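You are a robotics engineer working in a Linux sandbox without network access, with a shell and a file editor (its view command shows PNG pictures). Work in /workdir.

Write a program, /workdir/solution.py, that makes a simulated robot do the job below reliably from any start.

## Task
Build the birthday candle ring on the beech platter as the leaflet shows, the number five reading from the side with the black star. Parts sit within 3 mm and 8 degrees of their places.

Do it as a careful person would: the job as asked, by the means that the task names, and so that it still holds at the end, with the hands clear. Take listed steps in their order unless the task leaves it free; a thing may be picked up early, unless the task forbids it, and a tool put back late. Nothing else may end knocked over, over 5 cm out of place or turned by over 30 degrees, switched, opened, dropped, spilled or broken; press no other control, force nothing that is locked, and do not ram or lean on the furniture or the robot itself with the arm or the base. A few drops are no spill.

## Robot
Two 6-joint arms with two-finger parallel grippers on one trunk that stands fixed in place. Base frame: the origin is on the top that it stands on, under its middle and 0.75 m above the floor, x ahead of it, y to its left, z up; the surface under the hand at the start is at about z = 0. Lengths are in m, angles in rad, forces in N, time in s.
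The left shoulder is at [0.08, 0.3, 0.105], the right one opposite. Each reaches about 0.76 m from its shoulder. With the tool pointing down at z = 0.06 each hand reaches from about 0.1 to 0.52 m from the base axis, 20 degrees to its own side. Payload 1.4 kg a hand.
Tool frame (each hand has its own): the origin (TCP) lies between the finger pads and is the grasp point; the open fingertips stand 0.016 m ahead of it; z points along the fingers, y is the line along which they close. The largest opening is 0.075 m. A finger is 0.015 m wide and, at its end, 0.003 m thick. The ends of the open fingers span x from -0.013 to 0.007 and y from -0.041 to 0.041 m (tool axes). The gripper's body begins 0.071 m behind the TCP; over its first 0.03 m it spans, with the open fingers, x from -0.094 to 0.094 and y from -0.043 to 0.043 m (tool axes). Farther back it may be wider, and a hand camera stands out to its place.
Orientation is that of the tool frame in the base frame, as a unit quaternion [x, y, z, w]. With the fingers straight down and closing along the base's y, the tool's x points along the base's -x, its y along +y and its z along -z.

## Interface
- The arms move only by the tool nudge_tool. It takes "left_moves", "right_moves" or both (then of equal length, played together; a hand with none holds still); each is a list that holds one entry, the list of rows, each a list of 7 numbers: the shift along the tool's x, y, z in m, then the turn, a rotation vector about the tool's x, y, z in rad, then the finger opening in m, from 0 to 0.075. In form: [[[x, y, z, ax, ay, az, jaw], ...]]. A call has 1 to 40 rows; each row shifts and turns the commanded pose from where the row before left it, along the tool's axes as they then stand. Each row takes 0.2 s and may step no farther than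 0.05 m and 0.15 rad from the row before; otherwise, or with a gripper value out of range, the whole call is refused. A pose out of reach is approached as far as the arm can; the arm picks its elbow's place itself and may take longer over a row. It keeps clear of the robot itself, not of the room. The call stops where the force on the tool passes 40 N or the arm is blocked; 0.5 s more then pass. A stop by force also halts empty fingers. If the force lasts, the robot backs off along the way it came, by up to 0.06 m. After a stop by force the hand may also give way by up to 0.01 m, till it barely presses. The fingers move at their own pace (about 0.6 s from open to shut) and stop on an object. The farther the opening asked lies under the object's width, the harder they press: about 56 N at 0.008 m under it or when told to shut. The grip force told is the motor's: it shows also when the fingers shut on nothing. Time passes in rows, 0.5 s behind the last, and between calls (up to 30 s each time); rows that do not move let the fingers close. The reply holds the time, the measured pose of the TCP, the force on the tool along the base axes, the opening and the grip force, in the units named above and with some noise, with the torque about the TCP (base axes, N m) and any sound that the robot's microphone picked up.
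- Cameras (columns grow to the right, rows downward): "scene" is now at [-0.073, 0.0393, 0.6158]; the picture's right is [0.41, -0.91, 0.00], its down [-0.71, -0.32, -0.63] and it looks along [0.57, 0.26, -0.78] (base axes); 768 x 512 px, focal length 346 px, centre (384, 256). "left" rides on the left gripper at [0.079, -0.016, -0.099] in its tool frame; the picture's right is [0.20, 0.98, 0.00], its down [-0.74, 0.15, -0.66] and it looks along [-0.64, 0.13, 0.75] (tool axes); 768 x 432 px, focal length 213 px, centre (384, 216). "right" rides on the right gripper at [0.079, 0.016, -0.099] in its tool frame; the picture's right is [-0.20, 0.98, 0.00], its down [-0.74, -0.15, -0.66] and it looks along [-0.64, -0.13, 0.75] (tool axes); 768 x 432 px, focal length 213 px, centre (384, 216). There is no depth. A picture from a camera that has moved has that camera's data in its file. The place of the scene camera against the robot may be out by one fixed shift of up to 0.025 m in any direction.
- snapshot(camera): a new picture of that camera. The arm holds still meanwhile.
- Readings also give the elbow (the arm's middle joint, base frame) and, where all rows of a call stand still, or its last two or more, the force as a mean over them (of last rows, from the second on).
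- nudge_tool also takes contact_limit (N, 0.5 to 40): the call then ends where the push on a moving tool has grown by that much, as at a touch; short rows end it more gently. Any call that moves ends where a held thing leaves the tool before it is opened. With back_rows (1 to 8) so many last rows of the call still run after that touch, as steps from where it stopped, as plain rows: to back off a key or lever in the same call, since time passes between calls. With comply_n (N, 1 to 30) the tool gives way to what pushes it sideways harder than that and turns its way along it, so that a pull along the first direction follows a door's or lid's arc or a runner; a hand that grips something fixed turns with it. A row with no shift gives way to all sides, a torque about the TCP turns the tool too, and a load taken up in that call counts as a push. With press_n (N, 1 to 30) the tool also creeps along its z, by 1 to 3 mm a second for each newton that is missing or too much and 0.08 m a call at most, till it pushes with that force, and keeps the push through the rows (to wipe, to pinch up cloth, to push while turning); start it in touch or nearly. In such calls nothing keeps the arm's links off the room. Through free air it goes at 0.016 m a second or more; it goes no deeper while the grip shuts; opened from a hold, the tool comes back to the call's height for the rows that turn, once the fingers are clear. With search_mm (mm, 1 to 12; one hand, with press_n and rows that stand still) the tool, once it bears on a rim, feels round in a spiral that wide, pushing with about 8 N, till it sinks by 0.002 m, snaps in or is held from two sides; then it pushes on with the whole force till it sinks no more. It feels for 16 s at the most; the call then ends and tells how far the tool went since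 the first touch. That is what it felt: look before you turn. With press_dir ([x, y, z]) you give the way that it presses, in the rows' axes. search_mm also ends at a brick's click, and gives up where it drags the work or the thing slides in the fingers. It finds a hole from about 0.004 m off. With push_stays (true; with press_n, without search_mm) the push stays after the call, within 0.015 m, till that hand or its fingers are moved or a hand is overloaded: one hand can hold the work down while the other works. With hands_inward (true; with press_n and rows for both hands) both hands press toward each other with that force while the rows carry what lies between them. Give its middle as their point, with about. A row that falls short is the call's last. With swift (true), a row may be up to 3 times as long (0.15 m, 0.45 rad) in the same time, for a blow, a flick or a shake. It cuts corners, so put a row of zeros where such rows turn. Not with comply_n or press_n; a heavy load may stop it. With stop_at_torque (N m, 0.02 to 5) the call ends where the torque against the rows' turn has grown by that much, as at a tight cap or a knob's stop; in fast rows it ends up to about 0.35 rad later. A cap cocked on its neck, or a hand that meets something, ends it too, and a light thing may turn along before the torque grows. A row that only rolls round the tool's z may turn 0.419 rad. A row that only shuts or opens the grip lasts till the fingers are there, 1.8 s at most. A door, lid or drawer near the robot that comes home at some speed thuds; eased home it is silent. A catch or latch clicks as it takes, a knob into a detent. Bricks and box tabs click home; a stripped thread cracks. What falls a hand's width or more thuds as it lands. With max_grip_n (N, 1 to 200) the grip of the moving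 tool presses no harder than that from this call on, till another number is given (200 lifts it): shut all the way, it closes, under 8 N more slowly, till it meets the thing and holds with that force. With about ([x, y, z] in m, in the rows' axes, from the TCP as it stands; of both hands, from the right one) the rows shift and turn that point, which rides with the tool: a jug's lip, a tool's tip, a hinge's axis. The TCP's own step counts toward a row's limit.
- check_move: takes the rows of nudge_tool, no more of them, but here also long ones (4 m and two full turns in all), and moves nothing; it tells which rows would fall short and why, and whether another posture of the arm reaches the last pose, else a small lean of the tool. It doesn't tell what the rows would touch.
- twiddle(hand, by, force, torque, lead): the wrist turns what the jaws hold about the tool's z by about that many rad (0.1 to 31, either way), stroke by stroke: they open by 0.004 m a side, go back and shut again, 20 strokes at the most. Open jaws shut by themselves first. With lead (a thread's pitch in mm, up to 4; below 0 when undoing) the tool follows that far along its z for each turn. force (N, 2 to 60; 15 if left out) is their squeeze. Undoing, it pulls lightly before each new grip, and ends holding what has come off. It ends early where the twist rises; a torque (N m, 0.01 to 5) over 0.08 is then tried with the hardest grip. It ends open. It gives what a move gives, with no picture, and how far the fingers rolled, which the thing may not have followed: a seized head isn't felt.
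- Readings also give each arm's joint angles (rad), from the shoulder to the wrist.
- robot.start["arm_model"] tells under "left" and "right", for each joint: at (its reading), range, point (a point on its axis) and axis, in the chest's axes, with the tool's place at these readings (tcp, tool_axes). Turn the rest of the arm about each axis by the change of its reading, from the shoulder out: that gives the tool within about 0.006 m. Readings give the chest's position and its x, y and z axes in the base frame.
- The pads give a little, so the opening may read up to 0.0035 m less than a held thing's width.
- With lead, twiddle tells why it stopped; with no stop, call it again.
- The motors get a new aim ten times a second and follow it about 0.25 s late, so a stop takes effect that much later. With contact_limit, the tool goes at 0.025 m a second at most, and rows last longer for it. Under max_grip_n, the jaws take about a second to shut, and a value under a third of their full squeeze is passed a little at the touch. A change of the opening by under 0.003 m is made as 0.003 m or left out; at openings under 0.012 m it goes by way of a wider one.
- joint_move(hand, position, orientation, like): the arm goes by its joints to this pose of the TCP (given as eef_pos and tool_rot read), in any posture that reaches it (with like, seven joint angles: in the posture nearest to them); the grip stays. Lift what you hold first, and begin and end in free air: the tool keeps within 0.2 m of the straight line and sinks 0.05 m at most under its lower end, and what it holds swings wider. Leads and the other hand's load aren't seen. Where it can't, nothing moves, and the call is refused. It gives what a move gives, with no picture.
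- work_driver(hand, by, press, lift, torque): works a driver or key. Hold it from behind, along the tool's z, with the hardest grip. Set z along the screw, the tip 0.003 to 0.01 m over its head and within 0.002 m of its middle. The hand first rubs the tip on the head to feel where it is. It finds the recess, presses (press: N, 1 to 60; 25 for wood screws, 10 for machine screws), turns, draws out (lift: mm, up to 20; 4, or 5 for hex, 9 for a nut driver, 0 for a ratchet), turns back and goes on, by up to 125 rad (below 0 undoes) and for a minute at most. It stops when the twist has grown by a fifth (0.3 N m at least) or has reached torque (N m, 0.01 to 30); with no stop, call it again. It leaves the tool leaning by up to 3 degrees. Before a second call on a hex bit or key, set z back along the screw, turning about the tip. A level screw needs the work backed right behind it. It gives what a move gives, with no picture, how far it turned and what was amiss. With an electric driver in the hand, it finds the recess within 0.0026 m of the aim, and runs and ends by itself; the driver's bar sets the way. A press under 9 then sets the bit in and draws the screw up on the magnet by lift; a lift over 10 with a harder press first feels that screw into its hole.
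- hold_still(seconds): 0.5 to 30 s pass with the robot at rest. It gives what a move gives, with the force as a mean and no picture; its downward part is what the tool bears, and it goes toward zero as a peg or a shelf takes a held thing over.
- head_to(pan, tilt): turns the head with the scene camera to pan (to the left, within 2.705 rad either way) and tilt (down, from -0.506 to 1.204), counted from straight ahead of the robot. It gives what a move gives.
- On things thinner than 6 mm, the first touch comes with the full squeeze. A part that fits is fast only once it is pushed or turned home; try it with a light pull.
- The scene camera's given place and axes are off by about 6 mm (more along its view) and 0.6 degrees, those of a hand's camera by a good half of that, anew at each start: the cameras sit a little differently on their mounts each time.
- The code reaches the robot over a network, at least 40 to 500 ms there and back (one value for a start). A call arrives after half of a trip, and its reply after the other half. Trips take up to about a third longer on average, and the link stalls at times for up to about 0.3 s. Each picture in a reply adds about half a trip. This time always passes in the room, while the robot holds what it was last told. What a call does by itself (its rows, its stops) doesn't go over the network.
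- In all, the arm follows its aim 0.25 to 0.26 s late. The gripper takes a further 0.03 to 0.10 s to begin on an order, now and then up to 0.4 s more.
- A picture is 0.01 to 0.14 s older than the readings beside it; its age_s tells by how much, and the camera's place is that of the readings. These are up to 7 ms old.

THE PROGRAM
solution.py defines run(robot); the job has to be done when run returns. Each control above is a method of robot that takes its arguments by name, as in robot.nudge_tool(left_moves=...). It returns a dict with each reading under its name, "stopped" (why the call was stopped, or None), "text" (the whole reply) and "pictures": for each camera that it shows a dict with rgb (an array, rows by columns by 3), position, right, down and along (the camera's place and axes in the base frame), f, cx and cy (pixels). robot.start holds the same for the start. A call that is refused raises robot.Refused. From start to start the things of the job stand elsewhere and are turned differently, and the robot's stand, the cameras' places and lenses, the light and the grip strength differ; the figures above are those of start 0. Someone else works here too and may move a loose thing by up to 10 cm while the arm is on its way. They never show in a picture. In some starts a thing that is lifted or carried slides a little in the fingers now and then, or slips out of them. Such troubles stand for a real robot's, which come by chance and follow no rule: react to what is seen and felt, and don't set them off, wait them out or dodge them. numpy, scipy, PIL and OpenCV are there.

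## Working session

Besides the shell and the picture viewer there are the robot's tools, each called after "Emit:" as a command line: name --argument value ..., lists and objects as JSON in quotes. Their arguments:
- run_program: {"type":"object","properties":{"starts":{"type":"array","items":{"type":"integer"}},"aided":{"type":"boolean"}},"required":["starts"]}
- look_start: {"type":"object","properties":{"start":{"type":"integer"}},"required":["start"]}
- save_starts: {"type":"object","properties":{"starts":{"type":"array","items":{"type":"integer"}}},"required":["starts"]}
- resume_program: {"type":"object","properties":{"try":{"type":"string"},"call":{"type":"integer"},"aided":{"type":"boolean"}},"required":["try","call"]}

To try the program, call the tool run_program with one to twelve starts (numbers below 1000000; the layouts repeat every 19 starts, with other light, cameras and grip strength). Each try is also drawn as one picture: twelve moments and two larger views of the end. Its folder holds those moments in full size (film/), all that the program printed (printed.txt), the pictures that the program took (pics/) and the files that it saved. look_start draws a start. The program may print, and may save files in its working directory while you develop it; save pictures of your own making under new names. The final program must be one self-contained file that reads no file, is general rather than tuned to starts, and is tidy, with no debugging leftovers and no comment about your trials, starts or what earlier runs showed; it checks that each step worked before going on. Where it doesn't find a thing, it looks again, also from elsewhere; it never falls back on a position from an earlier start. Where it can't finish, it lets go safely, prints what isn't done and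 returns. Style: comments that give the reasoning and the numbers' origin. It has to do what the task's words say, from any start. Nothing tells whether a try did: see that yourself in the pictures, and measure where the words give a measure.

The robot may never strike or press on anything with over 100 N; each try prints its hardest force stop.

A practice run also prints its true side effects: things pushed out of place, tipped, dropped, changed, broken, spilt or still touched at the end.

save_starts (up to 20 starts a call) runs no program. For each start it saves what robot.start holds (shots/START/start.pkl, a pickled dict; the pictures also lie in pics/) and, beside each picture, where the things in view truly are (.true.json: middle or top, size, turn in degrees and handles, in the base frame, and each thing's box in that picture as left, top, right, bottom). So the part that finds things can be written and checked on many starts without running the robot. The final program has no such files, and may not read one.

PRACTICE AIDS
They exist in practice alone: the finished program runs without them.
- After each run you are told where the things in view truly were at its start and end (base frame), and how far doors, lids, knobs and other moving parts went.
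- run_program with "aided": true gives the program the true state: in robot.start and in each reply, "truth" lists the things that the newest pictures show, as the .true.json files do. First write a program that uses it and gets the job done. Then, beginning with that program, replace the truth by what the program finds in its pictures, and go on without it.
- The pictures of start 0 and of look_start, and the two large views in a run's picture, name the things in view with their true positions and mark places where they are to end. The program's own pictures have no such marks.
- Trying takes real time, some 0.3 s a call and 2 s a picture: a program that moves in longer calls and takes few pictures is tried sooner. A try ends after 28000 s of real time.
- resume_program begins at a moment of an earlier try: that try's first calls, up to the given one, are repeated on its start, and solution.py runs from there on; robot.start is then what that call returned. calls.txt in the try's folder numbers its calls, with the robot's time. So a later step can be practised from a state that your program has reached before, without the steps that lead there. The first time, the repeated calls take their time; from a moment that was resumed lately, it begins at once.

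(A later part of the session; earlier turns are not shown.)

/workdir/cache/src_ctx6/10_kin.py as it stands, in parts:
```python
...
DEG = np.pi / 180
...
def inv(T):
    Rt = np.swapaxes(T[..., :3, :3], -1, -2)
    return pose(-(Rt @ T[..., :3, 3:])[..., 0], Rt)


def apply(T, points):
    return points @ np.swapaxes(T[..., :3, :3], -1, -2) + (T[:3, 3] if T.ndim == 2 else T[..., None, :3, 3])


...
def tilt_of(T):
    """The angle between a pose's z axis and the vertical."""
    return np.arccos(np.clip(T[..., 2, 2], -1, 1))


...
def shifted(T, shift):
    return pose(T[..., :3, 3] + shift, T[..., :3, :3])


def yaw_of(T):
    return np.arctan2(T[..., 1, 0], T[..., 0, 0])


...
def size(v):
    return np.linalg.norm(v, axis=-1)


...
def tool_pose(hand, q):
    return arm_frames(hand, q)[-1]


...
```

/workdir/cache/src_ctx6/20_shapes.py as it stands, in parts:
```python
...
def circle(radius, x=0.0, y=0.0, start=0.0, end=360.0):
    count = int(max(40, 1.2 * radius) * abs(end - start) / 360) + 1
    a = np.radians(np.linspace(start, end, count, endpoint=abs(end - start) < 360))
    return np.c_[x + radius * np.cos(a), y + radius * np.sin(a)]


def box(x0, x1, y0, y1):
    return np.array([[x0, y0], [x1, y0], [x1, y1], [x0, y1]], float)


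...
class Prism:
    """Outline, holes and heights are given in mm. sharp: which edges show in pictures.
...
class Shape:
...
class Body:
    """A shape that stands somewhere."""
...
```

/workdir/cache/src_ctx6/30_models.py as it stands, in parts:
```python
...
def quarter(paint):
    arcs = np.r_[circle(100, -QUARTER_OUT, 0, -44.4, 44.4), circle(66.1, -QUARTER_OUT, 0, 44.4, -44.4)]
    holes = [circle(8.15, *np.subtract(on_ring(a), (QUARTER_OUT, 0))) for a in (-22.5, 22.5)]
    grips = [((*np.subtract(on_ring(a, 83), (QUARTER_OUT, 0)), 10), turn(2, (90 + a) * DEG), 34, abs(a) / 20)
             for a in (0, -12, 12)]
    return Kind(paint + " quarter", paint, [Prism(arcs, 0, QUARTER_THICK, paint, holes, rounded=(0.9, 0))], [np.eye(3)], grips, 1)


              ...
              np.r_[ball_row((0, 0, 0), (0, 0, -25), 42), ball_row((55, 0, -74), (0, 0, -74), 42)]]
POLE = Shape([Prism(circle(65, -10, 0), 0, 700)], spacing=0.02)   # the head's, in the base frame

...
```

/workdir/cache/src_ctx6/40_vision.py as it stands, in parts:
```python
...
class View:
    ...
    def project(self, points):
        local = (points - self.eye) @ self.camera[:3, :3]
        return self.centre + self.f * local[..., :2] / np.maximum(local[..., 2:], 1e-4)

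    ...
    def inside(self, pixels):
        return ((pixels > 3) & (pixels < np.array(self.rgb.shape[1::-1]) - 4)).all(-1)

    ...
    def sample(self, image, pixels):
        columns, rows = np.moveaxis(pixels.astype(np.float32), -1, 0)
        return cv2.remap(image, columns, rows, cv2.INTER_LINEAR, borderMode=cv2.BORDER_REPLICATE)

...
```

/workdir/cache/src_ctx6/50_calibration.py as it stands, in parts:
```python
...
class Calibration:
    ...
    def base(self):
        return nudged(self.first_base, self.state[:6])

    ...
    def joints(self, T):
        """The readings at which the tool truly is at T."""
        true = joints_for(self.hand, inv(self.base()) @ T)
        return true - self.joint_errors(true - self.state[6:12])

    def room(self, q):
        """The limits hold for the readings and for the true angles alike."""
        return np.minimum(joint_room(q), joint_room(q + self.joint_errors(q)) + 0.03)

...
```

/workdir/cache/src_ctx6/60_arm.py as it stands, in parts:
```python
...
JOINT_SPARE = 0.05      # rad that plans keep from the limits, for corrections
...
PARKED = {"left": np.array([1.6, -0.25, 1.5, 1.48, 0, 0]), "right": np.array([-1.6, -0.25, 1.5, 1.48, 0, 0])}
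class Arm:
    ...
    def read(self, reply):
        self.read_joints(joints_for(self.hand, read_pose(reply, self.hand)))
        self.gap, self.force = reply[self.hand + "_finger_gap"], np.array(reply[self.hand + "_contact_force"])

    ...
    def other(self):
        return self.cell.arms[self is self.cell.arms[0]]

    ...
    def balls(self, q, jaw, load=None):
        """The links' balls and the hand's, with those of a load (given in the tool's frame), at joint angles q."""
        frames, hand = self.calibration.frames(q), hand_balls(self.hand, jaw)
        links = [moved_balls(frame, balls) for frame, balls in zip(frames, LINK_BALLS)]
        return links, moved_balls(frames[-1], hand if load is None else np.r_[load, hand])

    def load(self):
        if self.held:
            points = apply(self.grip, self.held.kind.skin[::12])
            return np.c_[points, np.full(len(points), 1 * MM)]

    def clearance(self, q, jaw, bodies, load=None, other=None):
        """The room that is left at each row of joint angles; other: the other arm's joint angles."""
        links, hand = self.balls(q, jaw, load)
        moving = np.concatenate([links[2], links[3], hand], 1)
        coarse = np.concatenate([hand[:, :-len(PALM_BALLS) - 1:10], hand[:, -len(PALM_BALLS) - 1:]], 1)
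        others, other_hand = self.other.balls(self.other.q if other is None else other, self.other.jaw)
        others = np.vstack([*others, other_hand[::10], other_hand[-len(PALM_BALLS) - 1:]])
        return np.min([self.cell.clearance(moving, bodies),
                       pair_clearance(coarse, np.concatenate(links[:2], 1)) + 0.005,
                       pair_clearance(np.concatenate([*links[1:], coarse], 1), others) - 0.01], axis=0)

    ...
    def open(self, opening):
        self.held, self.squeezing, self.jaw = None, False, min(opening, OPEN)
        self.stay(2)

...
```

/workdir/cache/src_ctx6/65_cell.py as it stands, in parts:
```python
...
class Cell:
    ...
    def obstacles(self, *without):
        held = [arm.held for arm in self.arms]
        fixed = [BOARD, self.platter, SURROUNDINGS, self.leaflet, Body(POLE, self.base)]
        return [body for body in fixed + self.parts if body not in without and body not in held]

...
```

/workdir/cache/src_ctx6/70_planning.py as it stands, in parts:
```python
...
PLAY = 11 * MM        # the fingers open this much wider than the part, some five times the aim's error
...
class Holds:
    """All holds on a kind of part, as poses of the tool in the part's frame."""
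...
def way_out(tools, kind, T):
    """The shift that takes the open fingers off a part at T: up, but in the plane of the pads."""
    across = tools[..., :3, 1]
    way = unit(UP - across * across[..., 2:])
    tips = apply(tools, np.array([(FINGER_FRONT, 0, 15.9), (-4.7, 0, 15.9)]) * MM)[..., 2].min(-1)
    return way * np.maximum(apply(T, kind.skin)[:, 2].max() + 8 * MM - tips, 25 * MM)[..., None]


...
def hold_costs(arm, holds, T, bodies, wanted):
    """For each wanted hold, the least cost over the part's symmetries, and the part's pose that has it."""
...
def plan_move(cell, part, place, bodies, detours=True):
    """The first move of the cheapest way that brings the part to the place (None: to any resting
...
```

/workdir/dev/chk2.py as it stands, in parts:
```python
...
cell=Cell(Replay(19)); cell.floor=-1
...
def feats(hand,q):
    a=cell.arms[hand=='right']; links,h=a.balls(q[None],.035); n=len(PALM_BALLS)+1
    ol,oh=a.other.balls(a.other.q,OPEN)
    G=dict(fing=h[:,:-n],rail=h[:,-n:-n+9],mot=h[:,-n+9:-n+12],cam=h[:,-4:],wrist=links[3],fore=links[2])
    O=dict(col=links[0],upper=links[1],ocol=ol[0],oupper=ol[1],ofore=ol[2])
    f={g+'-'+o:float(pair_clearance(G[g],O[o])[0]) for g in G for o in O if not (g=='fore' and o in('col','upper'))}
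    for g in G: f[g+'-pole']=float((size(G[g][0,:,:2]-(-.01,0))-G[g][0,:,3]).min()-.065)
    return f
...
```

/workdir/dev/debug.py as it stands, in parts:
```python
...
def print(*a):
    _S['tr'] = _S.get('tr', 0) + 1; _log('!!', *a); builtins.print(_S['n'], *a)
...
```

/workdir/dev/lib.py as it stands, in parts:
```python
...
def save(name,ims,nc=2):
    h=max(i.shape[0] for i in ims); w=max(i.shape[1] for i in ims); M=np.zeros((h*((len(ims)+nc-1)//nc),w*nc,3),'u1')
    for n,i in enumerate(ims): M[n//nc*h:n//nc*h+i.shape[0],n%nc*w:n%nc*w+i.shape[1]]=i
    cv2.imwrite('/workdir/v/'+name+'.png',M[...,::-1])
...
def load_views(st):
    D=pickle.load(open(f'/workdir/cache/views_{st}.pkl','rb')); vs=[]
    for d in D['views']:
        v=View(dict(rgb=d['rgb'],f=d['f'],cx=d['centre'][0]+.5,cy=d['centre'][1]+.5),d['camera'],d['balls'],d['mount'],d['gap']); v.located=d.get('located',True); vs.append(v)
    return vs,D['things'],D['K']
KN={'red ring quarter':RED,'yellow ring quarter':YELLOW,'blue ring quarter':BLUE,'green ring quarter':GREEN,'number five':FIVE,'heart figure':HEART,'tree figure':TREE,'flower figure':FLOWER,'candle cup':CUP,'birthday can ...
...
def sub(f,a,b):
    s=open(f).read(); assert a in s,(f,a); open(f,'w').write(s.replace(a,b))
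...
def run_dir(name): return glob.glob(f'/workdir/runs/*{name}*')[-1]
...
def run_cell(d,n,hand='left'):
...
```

```bash
cd /workdir && cat dev/chk_run.py dev/chk2.py dev/chk3.py; ls runs/015_start76; python3 - <<'E'
import pickle,glob,collections,re
f=glob.glob('runs/015_start76/*.pkl'); print(f)
R=pickle.load(open(f[0],'rb')); print(len(R), type(R[0]))
c=collections.Counter()
for r in R:
    t=r['text'] if isinstance(r,dict) else [x for x in r if isinstance(x,str)][-1]
    k=re.sub(r'[-\d.]+','#',t)[:400]
    if k not in c: print(t[:600],'\n')
    c[k]+=1
print(c.values())
E
```

```text
import pickle
def run(robot):
    cell=Cell(robot); rng=np.random.default_rng(1); out=[]
    for arm in cell.arms:
        arm.send(tool_pose(arm.hand, arm.path([arm.q, PARKED[arm.hand]*(0,1,1,1,1,1), PARKED[arm.hand]], 0.024)))
    def walk(arm,ok,q0,n,step):
        qs=[q0]
        while len(qs)<n:
            for _ in range(3000):
                q=qs[-1]+rng.normal(0,step,6)*(1,.6,.6,1,1,2)
                if joint_room(q)>0.04 and ok(q): break
            qs.append(q)
        return qs
    def seed(arm,ok):
        while True:
            q=rng.uniform((-1.2,-1.2,.6,-.6,-.8,-2),(1.9,1.5,3,1.5,.8,2))
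            if joint_room(q)>.04 and ok(q): return q
    for arm,home,lim,N in ((cell.arms[0],np.array([0,-.25,1.5,1.48,0,0]),(0,.19),60),(cell.arms[1],np.array([1.0,.2,1.3,1.3,0,0]),(0.05,.22),30)):
        arm.jaw=.035
        arm.send(tool_pose(arm.hand, arm.path([arm.q, home], 0.024)))
        def ok(q):
            T=tool_pose(arm.hand,q); r=size((T[:3,3]-ARM_BASE['left'])[:2])
            return 0.01<T[2,3]<.08 and lim[0]<r<lim[1] and tilt_of(T)>115*DEG and T[0,3]>0.03 and abs(q[0])<1.9
        for k in range(N):
            qs=walk(arm,ok,seed(arm,ok),32,.055)
            up=arm.raised(qs[0],.1)
            qs=list(np.linspace(arm.q,up,7)[1:])+[(up+qs[0])/2]+qs
            rows=rows_along([tool_pose(arm.hand,arm.q),*tool_pose(arm.hand,np.array(qs))],arm.jaw)
            try: r=robot.check_move(**{arm.hand+'_moves':[rows]}); r={a:b for a,b in r.items() if a!='pictures'}
            except robot.Refused as e: r=dict(text='REFUSED '+str(e))
            out.append(dict(hand=arm.hand,q0=arm.q,other=arm.other.q,qs=np.array(qs),reply=r))
        arm.send(tool_pose(arm.hand, arm.path([arm.q, PARKED[arm.hand]], 0.024)))
    pickle.dump(out,open('chk.pkl','wb')); print(out[0]['reply'])
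exec(open('/workdir/dev/lib.py').read())
import re
D=pickle.load(open('runs/015_start76/chk.pkl','rb')); S=[]
for d in D:
    t=d['reply']['text']
    if t.startswith('REFUSED'): continue
    m=re.search(r'short: row ([\d, ]+)\(row \d+: (.*?);',t); bad=set(map(int,m[1].split(','))) if m else set()
    for k,q in enumerate(d['qs']):
        r=k+1
        if r not in bad: S.append((d['hand'],q,1,''))
        elif r-1 not in bad: S.append((d['hand'],q,0,m[2] if r==min(bad) else '?'))
cell=Cell(Replay(19)); cell.floor=-1
for a in cell.arms: a.calibration.state[:]=0; a.calibration.slack=0
def feats(hand,q):
    a=cell.arms[hand=='right']; links,h=a.balls(q[None],.035); n=len(PALM_BALLS)+1
    ol,oh=a.other.balls(a.other.q,OPEN)
    G=dict(fing=h[:,:-n],rail=h[:,-n:-n+9],mot=h[:,-n+9:-n+12],cam=h[:,-4:],wrist=links[3],fore=links[2])
    O=dict(col=links[0],upper=links[1],ocol=ol[0],oupper=ol[1],ofore=ol[2])
    f={g+'-'+o:float(pair_clearance(G[g],O[o])[0]) for g in G for o in O if not (g=='fore' and o in('col','upper'))}
    for g in G: f[g+'-pole']=float((size(G[g][0,:,:2]-(-.01,0))-G[g][0,:,3]).min()-.065)
    return f
if __name__=='__main__':
  for hand in HANDS:
    P=[feats(h,q) for h,q,ok,_ in S if h==hand and ok]; N=[(feats(h,q),w,q) for h,q,ok,w in S if h==hand and not ok]
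    print(hand,len(P),len(N)); lo={k:min(p[k] for p in P) for k in P[0]}
    print(' min of OK:',{k:round(v*1e3) for k,v in lo.items() if v<.07})
    for f,w,q in N[:45]:
        print('  ',w[-10:].ljust(10),' '.join('%s %d'%(k,v*1e3) for k,v in sorted(f.items(),key=lambda x:x[1])[:4]),'r%.0f z%.0f'%(size((tool_pose(hand,q)[:3,3]-ARM_BASE['left'])[:2])*1e3,tool_pose(hand,q)[2,3]*1e3))
__name__='x'; exec(open('/workdir/dev/chk2.py').read())
import collections
def own(f): return min(v for k,v in f.items() if not k.endswith('pole'))
for hand in HANDS:
    P=np.array([own(feats(h,q)) for h,q,ok,_ in S if h==hand and ok])*1e3
    N=[(feats(h,q),w,q) for h,q,ok,w in S if h==hand and not ok and 'shoulder' not in w]
    Nv=np.array([own(f) for f,_,_ in N])*1e3
    b=[-50,-10,-5,0,5,10,15,20,25,30,40,99]; print(hand,'bins',b,'\n ok ',np.histogram(P,b)[0],'\n bad',np.histogram(Nv,b)[0])
    for f,w,q in N:
        if own(f)>.009:
            T=tool_pose(hand,q); k=min((k for k in f if not k.endswith('pole')),key=f.get)
            print('  ',w[-6:].ljust(6),k,round(f[k]*1e3),'q',q,'tcp',(T[:3,3]-(.06,.3,0))*1e3,'cam',((T@MOUNT[hand])[:3,3]-(.06,.3,0))*1e3,'tilt %.0f'%(180-tilt_of(T)/DEG))
calls.txt
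chk.pkl
film
film.png
pics
printed.txt
solution.py
['runs/015_start76/chk.pkl']
90 <class 'dict'>Traceback (most recent call last):
  File "<stdin>", line 6, in <module>
KeyError: 'text'
```

```bash
cd /workdir && python3 - <<'E'
import pickle,glob,collections,re
R=pickle.load(open('runs/015_start76/chk.pkl','rb'))
c=collections.Counter()
print(R[0]['reply'].keys())
for r in R:
    t=r['reply']['text']
    k=re.sub(r'[-\d., ]+','#',t)[:260]
    if k not in c and len(c)<8: print(t[:700],'\n')
    c[k]+=1
print(c.values())
E
python3 dev/chk3.py | cut -c1-220 | head -40
```

```text
dict_keys(['stopped', 'text', 'left hand would fall short', 'truth'])
left hand would fall short: row 7, 8, 9, 10, 11, 12, 13, 14, 15, 16, 17, 18, 19, 20, 21, 22, 23, 24, 25, 26, 27, 28, 29, 30, 31, 32, 33, 34, 35, 36, 37, 38, 39 (row 7: the arm would meet the robot's body; short by 0.028 m and 0.017 rad; no clear posture reaches the last pose from here; it does with the tool turned by [0.209, 0.471, 0.087] rad about the base axes) 

left hand would fall short: row 6, 7, 8, 9, 10, 11, 12, 13, 14, 15, 16, 17, 18, 19, 20, 21, 22, 23, 24, 25, 26, 27, 28, 29, 30, 31, 32, 33, 34, 35, 36, 37, 38, 39 (row 6: the arm would meet the robot's body; short by 0.006 m and 0.07 rad; no clear posture reaches the last pose from here) 

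left hand would fall short: row 6, 7, 8, 9, 10, 11, 12, 13, 14, 15, 16, 17, 18, 19, 20, 21, 22, 23, 24, 25, 26, 27, 28, 29, 30, 31, 32 (row 6: the arm would meet the robot's body; short by 0.027 m and 0.175 rad; another posture of the arm reaches the last pose) 

every row is in reach 

left hand would fall short: row 2, 3, 4, 5, 6, 7, 8, 9, 10, 11, 12, 13, 14, 15, 16, 17, 18, 19, 20, 21, 22, 23, 24, 25, 26, 27, 28, 29, 30, 31, 32, 33, 34, 35, 36, 37, 38, 39 (row 2: joint 4 at its end (1 is at the shoulder); short by 0.01 m and 0.07 rad; no clear posture reaches the last pose from here) 

left hand would fall short: row 4, 5, 6, 7, 8, 9, 10, 11, 12, 13, 14, 15, 16, 17, 18, 19, 20, 21, 22, 23, 24, 25, 26, 27, 28, 29, 30, 31, 32, 33, 34, 35, 36, 37, 38, 39 (row 4: joint 4 at its end (1 is at the shoulder); short by 0.021 m and 0.244 rad; another posture of the arm reaches the last pose) 

left hand would fall short: row 3, 4, 5, 7, 8, 9, 10, 11, 12, 13, 14, 15, 16, 17, 18, 19, 20, 21, 22, 23, 24, 25, 26, 27, 28, 29, 30, 31, 32, 33, 34, 35, 36, 37, 38, 39 (row 3: joint 4 at its end (1 is at the shoulder); short by 0.019 m and 0.105 rad; no clear posture reaches the last pose from here; it does with the tool turned by [-0.14, 0.052, -0.227] rad about the base axes) 

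right hand would fall short: row 14 (row 14: the arm would meet the robot's body; short by 0.004 m and 0.017 rad; another posture of the arm reaches the last pose) 

dict_values([14, 15, 10, 7, 10, 4, 3, 10, 1, 8, 4, 4])
left bins [-50, -10, -5, 0, 5, 10, 15, 20, 25, 30, 40, 99] 
 ok  [  7  26  38  56  44  49  33  17  22  71 457] 
 bad [49 12  1  1  3  1  4  0  2  1  5]
   s body cam-upper 16 q [-1.01 -0.46  2.68  0.74  0.64  0.72] tcp [140.8  -81.54  15.03] cam [ 16.85 -93.57  46.88] tilt 38
   s body fing-upper 10 q [1.22 0.06 2.33 1.36 0.11 0.76] tcp [38.94 72.02 50.12] cam [116.45  59.7  151.92] tilt 36
   s body cam-upper 16 q [ 1.24 -0.84  2.77  0.75  0.23 -0.71] tcp [-15.87 158.24  29.7 ] cam [-65.48  58.71  94.17] tilt 29
   s body cam-upper 29 q [-1.14 -0.62  2.76  0.64 -0.32  0.67] tcp [  -6.31 -172.14   18.44] cam [ -68.85 -102.25  106.34] tilt 28
   ?      cam-upper 34 q [-1.06 -0.58  2.74  0.68 -0.41  0.71] tcp [  -8.96 -171.19   23.56] cam [ -66.19 -108.91  120.35] tilt 29
   ?      cam-upper 17 q [-1.09 -0.68  2.73  0.76 -0.43  0.54] tcp [ -17.47 -160.6    35.08] cam [-68.11 -81.68 122.99] tilt 31
   ?      cam-upper 10 q [-1.09 -0.58  2.73  0.69 -0.39  0.46] tcp [  -5.98 -163.09   20.18] cam [-56.95 -83.2  107.03] tilt 28
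   s body fing-upper 41 q [1.42 0.38 2.23 1.46 0.05 1.77] tcp [50.62 97.28 18.26] cam [142.8  180.9   50.37] tilt 53
   ?      fing-upper 44 q [1.42 0.35 2.22 1.48 0.09 1.82] tcp [ 44.01 103.76  21.27] cam [138.99 185.16  50.83] tilt 52
   ?      fing-col 44 q [1.32 0.42 2.22 1.46 0.1  1.85] tcp [50.47 95.78 10.48] cam [153.44 169.48  32.53] tilt 55
   ?      fing-upper 45 q [1.25 0.36 2.22 1.48 0.19 1.98] tcp [ 42.14 102.43  12.93] cam [152.23 167.12  27.69] tilt 53
   ?      cam-upper 18 q [ 0.52 -0.3   2.73  0.81  0.56 -0.65] tcp [ 26.2  142.18  14.61] cam [-16.11  90.79 124.58] tilt 32
   s body cam-upper 29 q [ 1.21  0.55  2.09  1.43  0.16 -0.36] tcp [  2.47 123.13  35.61] cam [ 16.52 151.69 160.14] tilt 53
   s body fing-upper 42 q [ 1.5   0.18  2.27  1.35 -0.37 -1.44] tcp [ 27.4  114.97  23.33] cam [-78.42 141.39  91.35] tilt 42
right bins [-50, -10, -5, 0, 5, 10, 15, 20, 25, 30, 40, 99] 
 ok  [  0   1   5   5  17  12  21  23  31  50 266] 
 bad [17  7  5  5  8  2  3  2  2  2 17]
   s body fing-oupper 51 q [ 1.69  0.52  1.59  0.66 -0.36  1.88] tcp [  41.16 -108.34   63.35] cam [  85.87 -139.28  178.64] tilt 29
   ?      fing-ocol 66 q [ 1.71  0.48  1.79  0.48 -0.33  1.93] tcp [  27.23 -127.89   31.26] cam [  74.77 -154.39  146.53] tilt 29
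   ?      fing-ocol 62 q [ 1.68  0.39  1.77  0.49 -0.34  1.98] tcp [  41.01 -118.56   78.66] cam [  87.17 -155.1   191.72] tilt 34
   ?      fing-ocol 70 q [ 1.78  0.38  1.81  0.46 -0.22  1.59] tcp [ -18.88 -134.74   55.3 ] cam [  49.72 -187.79  148.73] tilt 30
   ?      wrist-oupper 10 q [1.58 0.59 1.26 0.97 0.16 0.4 ] tcp [ -12.53 -143.61   73.1 ] cam [  18.93 -248.69  138.05] tilt 20
   ?      wrist-oupper 9 q [1.57 0.62 1.2  1.09 0.25 0.39] tcp [ -24.1  -159.69   73.7 ] cam [  14.72 -257.62  145.47] tilt 19
   ?      fing-ocol 48 q [ 1.54  0.33  1.91  0.05 -0.18 -0.5 ] tcp [  24.7  -109.85   60.58] cam [ -47.81 -213.97   72.89] tilt 49
   ?      fing-oupper 93 q [ 1.52  0.24  1.94  0.34 -0.18 -0.71] tcp [  21.19 -168.12   55.02] cam [ -63.24 -254.65   95.43] tilt 37
   s body fing-ocol 61 q [ 1.45  0.47  2.44 -0.87  0.09 -1.96] tcp [  -0.82 -124.54   25.71] cam [ -66.61 -190.37  112.81] tilt 63
   ?      fing-ocol 64 q [ 1.52  0.49  2.46 -0.94  0.03 -1.93] tcp [ -21.22 -125.23   20.47] cam [ -90.64 -194.35  102.03] tilt 65
   ?      fing-ocol 58 q [ 1.48  0.44  2.4  -0.82  0.15 -1.83] tcp [ -25.14 -118.55   38.58] cam [ -89.1  -195.77  117.28] tilt 65
   ?      fing-ocol 55 q [ 1.37  0.42  2.35 -0.71  0.24 -1.84] tcp [  14.75 -117.41   42.17] cam [ -46.54 -188.85  128.13] tilt 63
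   ?      fing-oupper 17 q [ 1.63  0.6   1.54  0.52 -0.41  0.71] tcp [  65.33 -116.78   37.48] cam [  68.1  -228.86   98.15] tilt 36
   s body fing-ocol 46 q [ 1.33  0.46  1.98 -0.23  0.63  0.99] tcp [ 57.71 -86.18  37.73] cam [ 141.82 -180.14   19.14] tilt 61
   ?      fing-ocol 27 q [ 1.45  0.42  2.08 -0.32  0.67  1.25] tcp [-10.59 -92.71  40.92] cam [  98.64 -156.92   27.  ] tilt 63
   s body fing-ocol 20 q [ 1.38  0.74  1.14  0.86  0.34 -0.88] tcp [ 11.16 -82.81  72.09] cam [ -37.97 -155.82  164.3 ] tilt 30
   ?      cam-ocol 11 q [ 1.29  0.88  1.39 -0.08  0.21 -1.15] tcp [104.75  20.84  15.39] cam [ 21.42 -61.27  66.02] tilt 56
   s body cam-oupper 18 q [ 1.22  1.04  0.79  1.32  0.59 -1.84] tcp [ 56.98 -77.08  45.56] cam [ 65.74 -40.2  167.26] tilt 34
   ?      cam-oupper 15 q [ 1.23  1.11  0.75  1.23  0.63 -1.91] tcp [ 55.29 -54.65  28.77] cam [ 68.64 -22.25 151.33] tilt 36
   ?      cam-oupper 11 q [ 1.23  1.11  0.77  1.14  0.67 -1.8 ] tcp [ 51.26 -45.53  29.11] cam [ 61.34 -28.92 155.09] tilt 39
```

```bash
cd /workdir && grep -n "didn't get there" runs/014_start83/log.txt | head -2; awk '/didn.t get there/{c++} c<3' runs/014_start83/log.txt | tail -22 | cut -c1-200; echo; awk '/didn.t close/{c++} c<1' runs/014_start76/log.txt | tail -22 | cut -c1-200; grep -h "  seated" runs/014_*/log.txt | sed 's/.*\(True\|False\) sup \([0-9.]*\) n \([0-9]*\).*/\1 \2/' | sort | uniq -c | awk '{printf "%s:%s(%s) ",$2,$3,$1}'
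```

```text
540:!! cup at -157.5 degrees: the right arm didn't get there (None)
544:!! cup at -157.5 degrees: the right arm didn't get there (None)
   c353 t549 l rows6 {'press_n': 14} tool[ 30.3 -79.1  61.5] foot[ 43.  -79.2  33.6] gap22.8 F[-5.2  2.1 13.8]  
   c354 t550 l rows1  tool[ 30.1 -79.7  62.3] foot[ 42.7 -80.   34.5] gap22.8 F[-2.9  3.9  6.6]  
  PUSHED True off(tool x,y) 11.94 -2.90 h -2.8 rot [-1.2 -4.   1. ]
RELEASE held-home [12.  -2.6 -2.8] [-1.2 -4.   1. ]
   c355 t552 l rows2  tool[ 28.3 -80.6  60. ] gap34.8 F[-0.2 -0.1  5.8]  
   c356 t553 l rows4  tool[ 22.  -77.6  75.4] gap34.8 F[-0.1 -0.5 -2.7]  
  look c357 p79 sup0.60 n1425 blur1.41 trim [-0.8  0.1 -0.5] [-0.  -0.2 -0.2] cpu0.4 
  easure_carrier yellow quarter [ 0.  -0.1  0. ] [ 0.   0.  -0.1] sup 0.60 0.71 n 229 at [ 52.5 -54.4  29.2] tilt 0.0
  seated cup at -67.5 degrees True sup 0.49 n 81 [0.  0.1 0.3] [ 0.7  0.4 -0. ]
TAKE cup [-188.4  179.    12. ] -> top right cost 11.4 tooltilt 15 spot [ 1.   0.  13.5] grip [ 0.   0.  19.5] cpu 74
   c358 t565 l rows40  tool[-121.4  489.9  226.7] gap34.8 F[ 0.8 -1.1 -2.9]  
   c359 t568 l rows10  tool[-238.7  467.1  249.2] gap34.8 F[ 1.4  0.9 -2.3]  
   c360 t577 r rows40  tool[ 144.1 -210.2  179.7] gap35.2 F[-6.7 -2.1 -4.1]  
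   c361 t582 r rows26  tool[-195.4  168.7   66.2] gap35.2 F[1.5 5.1 7. ]  
!! cup at -157.5 degrees: the right arm didn't get there (None)
   c362 t585 r rows8  tool[-196.3  170.8  122.5] gap35.2 F[ 0.6  0.2 -2.5]  
TAKE cup [-188.4  179.    12. ] -> top right cost 10.4 tooltilt 15 spot [ 1.   0.  13.5] grip [ 0.   0.  19.5] cpu 78
   c363 t590 r rows6  tool[-195.9  168.5   66.3] gap35.0 F[2.  5.4 7.6]  
!! cup at -157.5 degrees: the right arm didn't get there (None)
   c364 t593 r rows8  tool[-195.4  171.5  124.1] gap35.2 F[-0.4 -3.3 -1.6]  
TAKE cup [-188.4  179.    12. ] -> top right cost 10.4 tooltilt 15 spot [ 1.   0.  13.5] grip [ 0.   0.  19.5] cpu 81
   c365 t598 r rows6  tool[-195.1  169.7   66.1] gap35.2 F[0.5 2.5 5.1]  

RELEASE held-home [-0.2 -0.3 -1.4] [-0.  -0.3 -0.1]
   c346 t594 l rows2  tool[ 73.6 -32.6  67.3] gap35.0 F[-0.3  1.   1. ]  
   c347 t596 l rows4  tool[ 74.7 -33.3  90.1] gap35.0 F[-3.   2.1 -2.8]  
  look c348 p86 sup0.77 n1436 blur1.20 trim [-0.3 -0.5 -0.4] [-0.  -0.  -0.1] cpu0.3 
  easure_carrier yellow quarter [ 0. -0.  0.] [-0. -0.  0.] sup 0.75 0.86 n 334 at [ 52.9 -54.   29.3] tilt 0.0
  seated cup at -22.5 degrees True sup 0.86 n 111 [-0.  -0.2 -0.6] [-0.4  0.5 -0. ]
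TAKE cup [-187.8  233.6   13.3] -> cup at 67.5 degrees left cost 0.7 tooltilt 0 spot [ 0.   0.  11.5] grip [ 0.   0.  19.5] cpu 93
   c349 t605 l rows34  tool[-185.9  235.6   59.2] gap34.7 F[-0.8  2.   3.1]  
  look c350 p87 sup0.88 n587 blur1.23 trim [-1.6 -0.7  0.2] [-0.1  0.3  0.2] cpu0.1 
  easure cup [ 0.   0.1 -0.3] [-0.  -0.   0.4] sup 0.80 0.78 0.78 0.77 0.80 0.79 0.81 0.77 n 114 at [-187.8  233.6   -0.1] tilt 0.0
   c351 t606 l rows1  tool[-187.7  234.6   59. ] gap35.0 F[-1.  3.  3.]  
   c352 t607 l rows1  tool[-187.6  234.6   58. ] gap35.0 F[-2.1  1.9  2.6]  
   c353 t608 l rows6 {'contact_limit': 10} tool[-187.6  234.6   58. ] gap35.0 F[-0.2  1.3  3.3]  
   c354 t609 l rows3  tool[-187.6  234.6   57.9] gap35.0 F[0.1 1.2 1.6]  
   c355 t610 l rows3  tool[-187.6  234.6   57.9] gap35.0 F[-0.9  1.7  2.4]  
   c356 t611 l rows3  tool[-187.6  234.6   57.9] gap35.0 F[-0.6  1.7  1.9]  
   c357 t612 l rows3  tool[-187.6  234.6   57.8] gap35.0 F[0.2 1.  1.6]  
   c358 t613 l rows3  tool[-187.6  234.5   57.8] gap35.0 F[0.3 0.2 0.9]  
   c359 t614 l rows3  tool[-187.6  234.5   57.8] gap35.0 F[-0.7  1.   2. ]  
   c360 t615 l rows3 {'max_grip_n': 60} tool[-188.2  233.8   57.7] gap0.0 F[ 0.6 -0.4  1.7]  
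   c361 t617 l rows2  tool[-187.6  233.9   57.8] gap35.0 F[ 1.6 -0.1 -1.1]  
   c362 t618 l rows1  tool[-187.6  233.9   57.8] gap35.0 F[ 1.6 -0.7 -0.8]  
False:0.17(1) False:0.54(1) True:0.39(1) True:0.49(1) True:0.59(2) True:0.60(1) True:0.62(1) True:0.64(2) True:0.66(2) True:0.67(3) True:0.69(1) True:0.70(1) True:0.71(1) True:0.72(4) True:0.73(2) True:0.75(4) True:0.76(4) True:0.77(1) True:0.78(1) True:0.79(3) True:0.80(5) True:0.81(6) True:0.82(5) True:0.83(3) True:0.84(5) True:0.85(5) True:0.86(4) True:0.87(1) True:0.88(1) True:0.89(4) True:0.91(1) True:0.93(1) True:0.95(1) 
```

```bash
cd /workdir && cat > dev/chk4.py <<'E'
__name__='x'; exec(open('/workdir/dev/chk2.py').read())
import itertools
print(set(d['reply']['text'][:150] for d in D if d['reply']['text'].startswith('REF')))
rows=[]
for h,q,ok,w in S:
    if 'shoulder' in w: continue
    a=cell.arms[h=='right']; links,hb=a.balls(q[None],.035); f=feats(h,q)
    own=min(v for k,v in f.items() if k.endswith('-col') or k.endswith('-upper')); oth=min(v for k,v in f.items() if '-o' in k)
    rows.append((h,ok,own,oth,np.r_[hb[0],links[3][0]],w,q))
ok=np.array([r[1] for r in rows])>0; own=np.array([r[2] for r in rows]); oth=np.array([r[3] for r in rows]); B=np.array([r[4] for r in rows])
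def boxd(x0,x1,y,z):
    p=B[...,:3]-(.06,.3,0); d=np.stack([np.maximum(np.maximum(p[...,0]-x1,x0-p[...,0]),0),np.maximum(abs(p[...,1])-y,0),np.maximum(p[...,2]-z,0)],-1)
    return (size(d)-B[...,3]).min(1)
res=[]
for x0,x1,y,z in itertools.product((-.04,-.06,-.08),(.03,.04,.05,.06),(.1,.11,.12,.13,.14),(.02,.03,.04,.05,.06,.07)):
    d=boxd(x0,x1,y,z)
    for mo,mt in ((-.003,.012),(0.002,.015)):
        pred=(d>0)&(own>mo)&(oth>mt); res.append(((pred&~ok).sum()*6+(~pred&ok).sum(),(pred&~ok).sum(),(~pred&ok).sum(),x0,x1,y,z,mo,mt))
for r in sorted(res)[:8]: print(r)
print(len(rows),(~ok).sum())
r=sorted(res)[0]; d=boxd(*r[3:7]); pred=(d>0)&(own>r[7])&(oth>r[8])
for k in np.flatnonzero(pred&~ok): print(rows[k][0],rows[k][5][-6:],'box %.0f own %.0f oth %.0f'%(d[k]*1e3,own[k]*1e3,oth[k]*1e3),(tool_pose(rows[k][0],rows[k][6])[:3,3]-(.06,.3,0))*1e3)
E
python3 dev/chk4.py
```

```text
set()
(np.int64(159), np.int64(12), np.int64(87), -0.06, 0.03, 0.1, 0.06, -0.003, 0.012)
(np.int64(159), np.int64(12), np.int64(87), -0.04, 0.03, 0.1, 0.06, -0.003, 0.012)
(np.int64(162), np.int64(12), np.int64(90), -0.08, 0.03, 0.1, 0.06, -0.003, 0.012)
(np.int64(167), np.int64(12), np.int64(95), -0.06, 0.03, 0.11, 0.05, -0.003, 0.012)
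(np.int64(167), np.int64(12), np.int64(95), -0.04, 0.03, 0.11, 0.05, -0.003, 0.012)
(np.int64(168), np.int64(12), np.int64(96), -0.08, 0.03, 0.11, 0.05, -0.003, 0.012)
(np.int64(170), np.int64(10), np.int64(110), -0.04, 0.03, 0.11, 0.06, -0.003, 0.012)
(np.int64(172), np.int64(10), np.int64(112), -0.06, 0.04, 0.1, 0.06, -0.003, 0.012)
1615 151
left s body box 58 own 1 oth 387 [ -5.85 -71.34 142.65]
right ? box 0 own 183 oth 66 [  27.23 -127.89   31.26]
right ? box 7 own 184 oth 62 [  41.01 -118.56   78.66]
right ? box 7 own 182 oth 70 [ -18.88 -134.74   55.3 ]
right ? box 42 own 176 oth 93 [  21.19 -168.12   55.02]
right s body box 1 own 216 oth 18 [ 56.98 -77.08  45.56]
right s body box 4 own 214 oth 26 [ 56.34 -85.33  73.48]
right s body box 71 own 191 oth 61 [  26.11 -168.66  129.22]
right ? box 15 own 181 oth 67 [ -13.82 -140.5    71.16]
right ? box 39 own 178 oth 91 [  45.53 -192.27   15.43]
right s body box 82 own 170 oth 146 [  10.12 -217.4    24.83]
right ? box 75 own 175 oth 139 [   3.3  -213.71   33.13]
```

```bash
cd /workdir && for s in 87 82 79 83; do echo == $s; grep -n "found\|^!!\|^SEARCH" runs/014_start$s/log.txt | tail -n +19 | grep -v "can't get at" | head -12 | cut -c1-170; grep -c . runs/014_start$s/log.txt; grep "look c" runs/014_start$s/log.txt | tail -1 | cut -c1-40; done
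```

```text
== 87
40:  found candle [ -65.9 -315.8   48.5] tilt 0 yaw -1 sup 0.72 paint 0.61 None
154:!! blue quarter: the blue quarter isn't where it was
156:SEARCH ['blue quarter']
165:  found blue quarter [ 209.9 -366.6    9. ] tilt 0 yaw 145 sup 0.48 paint 0.60 None
563:!! not done: blue quarter, green quarter, five, cup at 22.5 degrees, cup at -22.5 degrees, cup at 67.5 degrees, cup at -67.5 degrees, cup at -157.5 degrees, flower at
563
  look c394 p86 sup0.81 n1052 blur0.98 t
== 82
480:!! cup at -67.5 degrees: the cup has slipped out
482:SEARCH ['cup', 'tree']
490:  found cup [-183.7  152.3   13.1] tilt 180 yaw -179 sup 0.75 paint 0.96 None
491:  found tree [  97.2 -155.8   20.5] tilt 97 yaw -118 sup 0.45 paint 0.53 None
589:!! cup at -157.5 degrees: the heart can't be put down as it is held
1013:!! not done: cup at -157.5 degrees, flower at 157.5 degrees, tree at -112.5 degrees, heart at 112.5 degrees, candle in the cup at 22.5 degrees, candle in the cup at 
1013
  look c693 p167 sup0.67 n1996 blur1.17 
== 79
39:  found candle [ -66.  -316.    48.6] tilt 0 yaw -0 sup 0.86 paint 0.79 None
591:!! cup at -157.5 degrees: it isn't seen to stand as it should
593:SEARCH ['cup']
601:  found cup [-73.7 -33.3  50.2] tilt 0 yaw 0 sup 0.68 paint 0.34 cup at -157.5 degrees
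1175:!! candle in the cup at -22.5 degrees: the candle doesn't go in
1270:!! candle in the cup at -22.5 degrees: the cup at -22.5 degrees isn't in its place
1280:SEARCH ['cup', 'candle']
1296:  found cup [ 180.3 -113.    12.5] tilt 71 yaw 78 sup 0.67 paint 0.92 None
1297:  found cup [ 87.  -34.5  65.7] tilt 158 yaw -73 sup 0.55 paint 0.37 None
1298:  found candle [146.1 -67.7  16.9] tilt 77 yaw -177 sup 0.84 paint 0.71 None
1392:!! cup at -22.5 degrees: it isn't seen to stand as it should
1394:SEARCH ['cup']
1425
  look c914 p209 sup0.75 n1294 blur1.10 
== 83
40:  found candle [ -65.5 -316.    48.6] tilt 1 yaw -0 sup 0.66 paint 0.72 None
540:!! cup at -157.5 degrees: the right arm didn't get there (None)
544:!! cup at -157.5 degrees: the right arm didn't get there (None)
548:!! cup at -157.5 degrees: the right arm didn't get there (None)
552:!! cup at -157.5 degrees: the right arm didn't get there (None)
556:!! cup at -157.5 degrees: the right arm didn't get there (None)
571:!! cup at -157.5 degrees: the hand met something
593:!! cup at -157.5 degrees: the fingers didn't close on the cup as they should
599:!! cup at -157.5 degrees: the cup isn't where it was
601:SEARCH ['cup']
611:  found cup [-190.5  198.1   12. ] tilt 90 yaw -3 sup 0.63 paint 0.89 None
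612:  found cup [ 42.9 -80.2  60.3] tilt 180 yaw -179 sup 0.68 paint 0.58 None
638
  look c411 p86 sup0.78 n1197 blur1.03 h
```

```bash
cd /workdir && cat > /tmp/e1.py <<'E'
exec(open('/workdir/dev/ed.py').read())
sub('30_models.py','''34, abs(a) / 20)
             for a in (0, -12, 12)]''','''34, abs(a) / 20)
             for a in (0, -12, 12, -32, 32)]''')
sub('30_models.py','''POLE = Shape([Prism(circle(65, -10, 0), 0, 700)], spacing=0.02)   # the head's, in the base frame''',
'''# In the base frame: the head's pole and the arms' foot plates, with the room that the robot keeps round them.
TRUNK = Shape([Prism(circle(65, -10, 0), 0, 700), *(Prism(box(0, 95, y - 100, y + 100), 0, 58) for y in (-300, 300))], spacing=0.02)''')
sub('65_cell.py','Body(POLE, self.base)','Body(TRUNK, self.base)')
sub('60_arm.py','np.concatenate(links[:2], 1)) + 0.005,','np.concatenate(links[:2], 1)) + 0.002,')
sub('60_arm.py','coarse], 1), others) - 0.01]','coarse], 1), others) - 0.013]')
E
python3 /tmp/e1.py && cat > dev/np1.py <<'E'
exec(open('/workdir/dev/lib.py').read())
for st,n,name in ((87,86,'blue quarter'),(82,167,'cup'),(79,209,'cup'),(83,86,'cup')):
    cell=run_cell(run_dir(f'014_start{st}'),n)
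    place=next(p for p in cell.places if not p.part)
    for p in cell.parts:
        if p.kind is place.kind and not p.place:
            t=time.time(); H=Holds(p.kind); B=cell.obstacles(p)
            tk=[hold_costs(a,H,p.pose,B,H.costs<np.inf)[0] for a in cell.arms]; t1=time.time()-t
            pl=plan_move(cell,p,place,B)
            print(st,place.name,p.middle*1e3,'base',apply(inv(cell.base),p.middle)*1e3,'tilt %.0f'%(tilt_of(p.pose)/DEG),'take',[((c<np.inf).sum(),round(c.min(),1)) for c in tk],pl and (pl.arm.hand,round(pl.cost,1),pl.place.name),'%.1f %.1f'%(t1,time.time()-t))
E
python3 dev/np1.py
```

```text
87 blue quarter [ 209.86 -366.63    9.03] base [506.74  82.94   9.03] tilt 0 take [(np.int64(0), np.float64(inf)), (np.int64(0), np.float64(inf))] None 0.2 0.4
82 cup at -157.5 degrees [-183.72  152.34   13.07] base [132.62 510.65  13.07] tilt 180 take [(np.int64(8), np.float64(0.3)), (np.int64(0), np.float64(inf))] None 0.5 19.3
79 cup at -22.5 degrees [ 180.32 -112.96   12.55] base [457.49 231.22  12.55] tilt 71 take [(np.int64(5), np.float64(1.4)), (np.int64(0), np.float64(inf))] ('left', np.float64(11.5), 'top') 0.3 4.7
```

```bash
cd /workdir && cat > dev/np2.py <<'E'
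exec(open('/workdir/dev/lib.py').read())
def why(cell,p):
    H=Holds(p.kind); B=cell.obstacles(p); kind=p.kind; T=p.pose
    for arm in cell.arms:
        tools=((T@kind.spins)@H.tools[:,None]).reshape(-1,4,4); W=np.repeat(H.widths,kind.turns); tilts=np.pi-tilt_of(tools); k=np.flatnonzero(tilts<80*DEG)
        out=way_out(tools[k],kind,T); q=np.array([arm.joints(shifted(tools[k],s*out)) for s in (0,.5,1)]); room=arm.calibration.room(q).min(0)
        good=room>0; print(arm.hand,len(k),'reach',good.sum(),(room>JOINT_SPARE).sum(),'best room %.3f'%room.max())
        if good.any():
            qq=q[0][good]; w=W[k][good][0]+PLAY
            for b in B+[None]:
                g=arm.clearance(qq,w,[b] if b else [],other=PARKED[arm.other.hand])
                if b is None or (g<0).mean()>(g0 if False else 0): print('   ',getattr(getattr(b,'kind',0),'name',b and np.round(b.middle*1e3)),(g>0).sum(),end=';')
            print()
if __name__=='__main__':
  for st,n in ((87,86),):
    cell=run_cell(run_dir(f'014_start{st}'),n)
    place=next(p for p in cell.places if not p.part)
    for p in cell.parts:
        if p.kind is place.kind and not p.place: why(cell,p); print((inv(cell.base)@p.pose)[:3,3], yaw_of(inv(cell.base)@p.pose)/DEG, cell.base[:2,3], yaw_of(cell.base)/DEG)
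E
python3 dev/np2.py | cut -c1-900
```

```text
left 840 reach 332 277 best room 0.614
    [-10.   0.  14.] 131;    [ 0.  0. 26.] 133;    [85.  0. 70.] 0;    [285. -14. 118.] 123;    [-288. -441.  350.] 133;    red quarter 133;    yellow quarter 133;    green quarter 133;    five 133;    cup 133;    cup 133;    cup 133;    cup 133;    cup 133;    flower 133;    tree 133;    heart 133;    candle 133;    candle 133;    candle 133;    candle 133;    candle 133;    None 133;
right 840 reach 128 116 best room 0.696
    [-10.   0.  14.] 23;    [ 0.  0. 26.] 23;    [85.  0. 70.] 0;    [285. -14. 118.] 23;    [-288. -441.  350.] 23;    red quarter 23;    yellow quarter 23;    green quarter 23;    five 23;    cup 23;    cup 23;    cup 23;    cup 23;    cup 23;    flower 23;    tree 23;    heart 23;    candle 23;    candle 23;    candle 23;    candle 23;    candle 23;    None 23;
[0.5  0.08 0.  ] 146.42928931411225 [-0.3  -0.44] -0.9675592071976493
```

View /workdir/runs/014_start87/film.png

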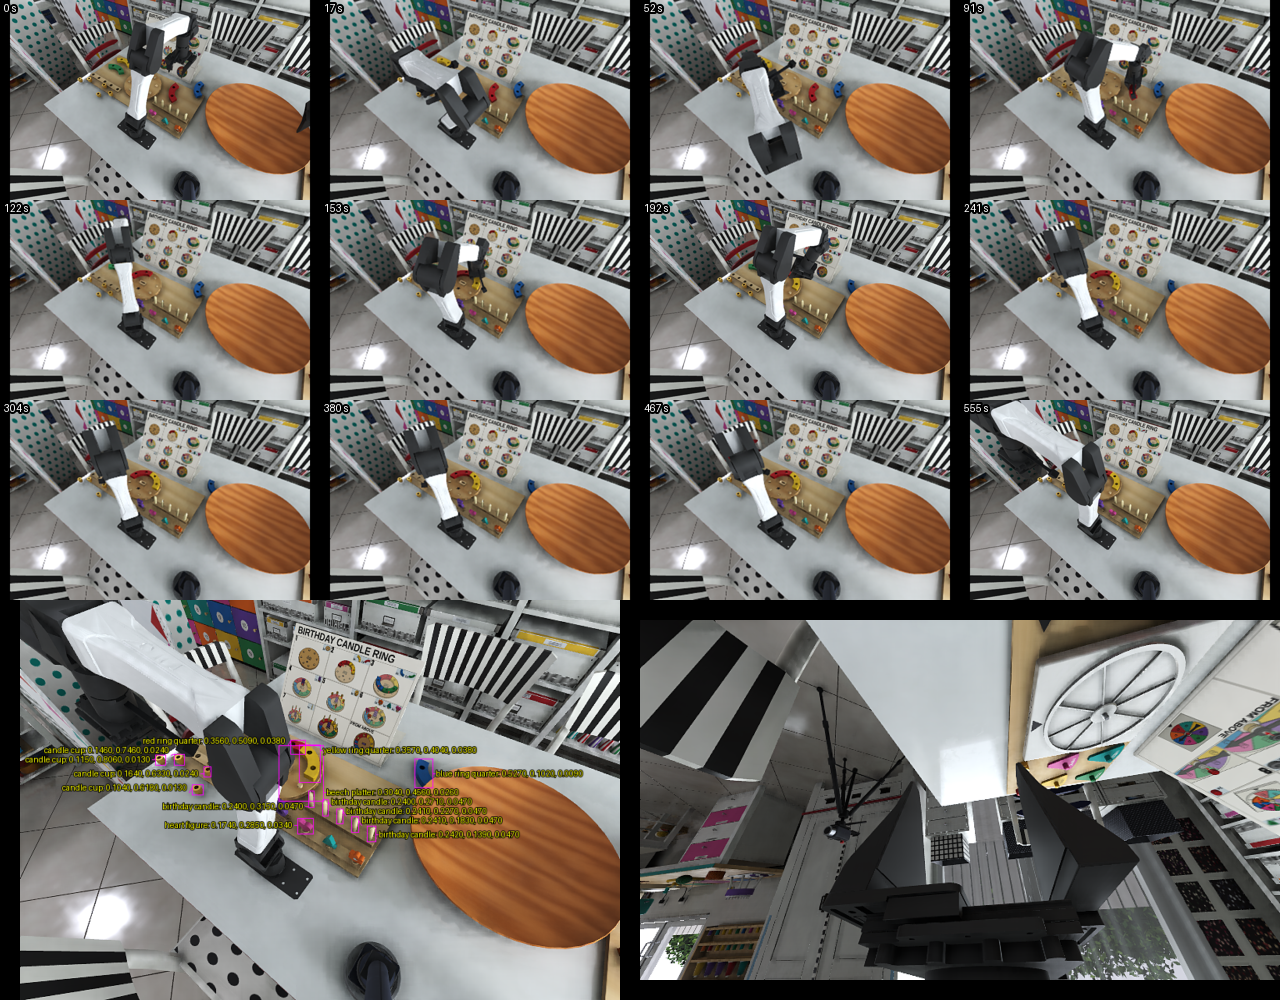

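```bash
cd /workdir && cat > dev/z2.py <<'E'
exec(open('/workdir/dev/lib.py').read())
import collections
for st in range(19,38):
    vs,things,K=load_views(st); o=[]
    T={}
    for f in glob.glob(f'shots/{st-19}/**/*.true.json',recursive=True):
        d=json.load(open(f)); 
        for t in (d if isinstance(d,list) else d.get('things',[])): T[t['name']]=t
    for t in things: T[t['name']]=t
    for n,t in T.items():
        if n not in KN and 'platter' not in n:
            c=t.get('centre') or t.get('top'); o.append('%s %s %s'%(n[:14],np.round(apply(inv(K),np.array(c))*1e3).astype(int),np.round(np.array(t.get('size',[0]))*1e3).astype(int)))
    print(st,'K',np.round(K[:2,3]*1e3),round(yaw_of(K)/DEG),' | '.join(o))
E
python3 dev/z2.py | cut -c1-330
```

```text
19 K [313. 155.] 1 
20 K [300. 445.] 0 
21 K [315. 366.] 1 candle ring bo [-10  -1  14] [680 300  27] | orange game we [ -43 -877   25] [70 75 27] | red game wedge [ -45 -973   25] [70 75 27] | purple game we [  62 -879   25] [70 75 27] | spinner base [  -40 -1145    33] [220 240  44] | blue game wedg [  60 -975   25] [70 75 27]
22 K [300. 345.] 0 candle ring bo [-10   0  14] [680 300  27] | spinner arrow [-120 -903   18] [164  30  13] | orange game we [ -13 -857   25] [70 75 27]
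23 K [312. 348.] -1 candle ring bo [-10   0  14] [680 300  27] | orange game we [ -10 -860   25] [70 75 27]
24 K [300. 445.] 0 
25 K [320. 355.] -2 
26 K [300.  45.] 0 
27 K [300. 445.] 0 
28 K [306. 353.] 1 orange game we [ -34 -865   25] [70 75 27] | red game wedge [ -36 -961   25] [70 75 27] | candle ring bo [-10  -1  14] [680 300  27]
29 K [300. 345.] 0 orange game we [ -13 -857   25] [70 75 27] | red game wedge [ -13 -953   25] [70 75 27]
30 K [304. 456.] 1 
31 K [320. 371.] 0 
32 K [300. 345.] 0 orange game we [ -13 -857   25] [70 75 27] | red game wedge [ -13 -953   25] [70 75 27] | candle ring bo [-10   0  14] [680 300  27] | purple game we [  92 -857   25] [70 75 27] | spinner base [   -5 -1125    33] [220 240  44]
33 K [300. 445.] 0 
34 K [305. 451.] 0 
35 K [300. 345.] 0 
36 K [311. 355.] 0 orange game we [ -24 -867   25] [70 75 27] | red game wedge [ -24 -963   25] [70 75 27] | candle ring bo [-10   0  14] [680 300  27] | purple game we [  81 -867   25] [70 75 27] | spinner base [  -16 -1135    33] [220 240  44]
37 K [300. 345.] 0 
```

```bash
cd /workdir && cat > dev/z3.py <<'E'
exec(open('/workdir/dev/lib.py').read())
ims=[]
for st in (19,20,21,22,23,25,26,28,30,31,33,36):
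    vs,things,K=load_views(st); v=[v for v in vs if v.mount is None][-1]
    c=.004; X,Y=np.meshgrid(np.arange(.55,-.45,-c),np.arange(.65,-.95,-c),indexing='ij'); P=np.stack([X,Y,0*X+.02],-1)
    px=v.project(P); im=v.sample(v.rgb,px)*v.inside(px)[...,None]
    im=np.ascontiguousarray(im.astype('u1'))
    for x0,x1,y0,y1 in ((-.33,.5,.425,.8),(-.15,.4,-.8,-.385)):
        cv2.rectangle(im,(int((.65-y0)/c),int((.55-x0)/c)),(int((.65-y1)/c),int((.55-x1)/c)),(0,255,255),1)
    cv2.putText(im,str(st),(5,20),0,.6,(255,255,255),2); ims.append(im)
save('tops',ims,3)
E
python3 dev/z3.py
```

```text
(no output)
```

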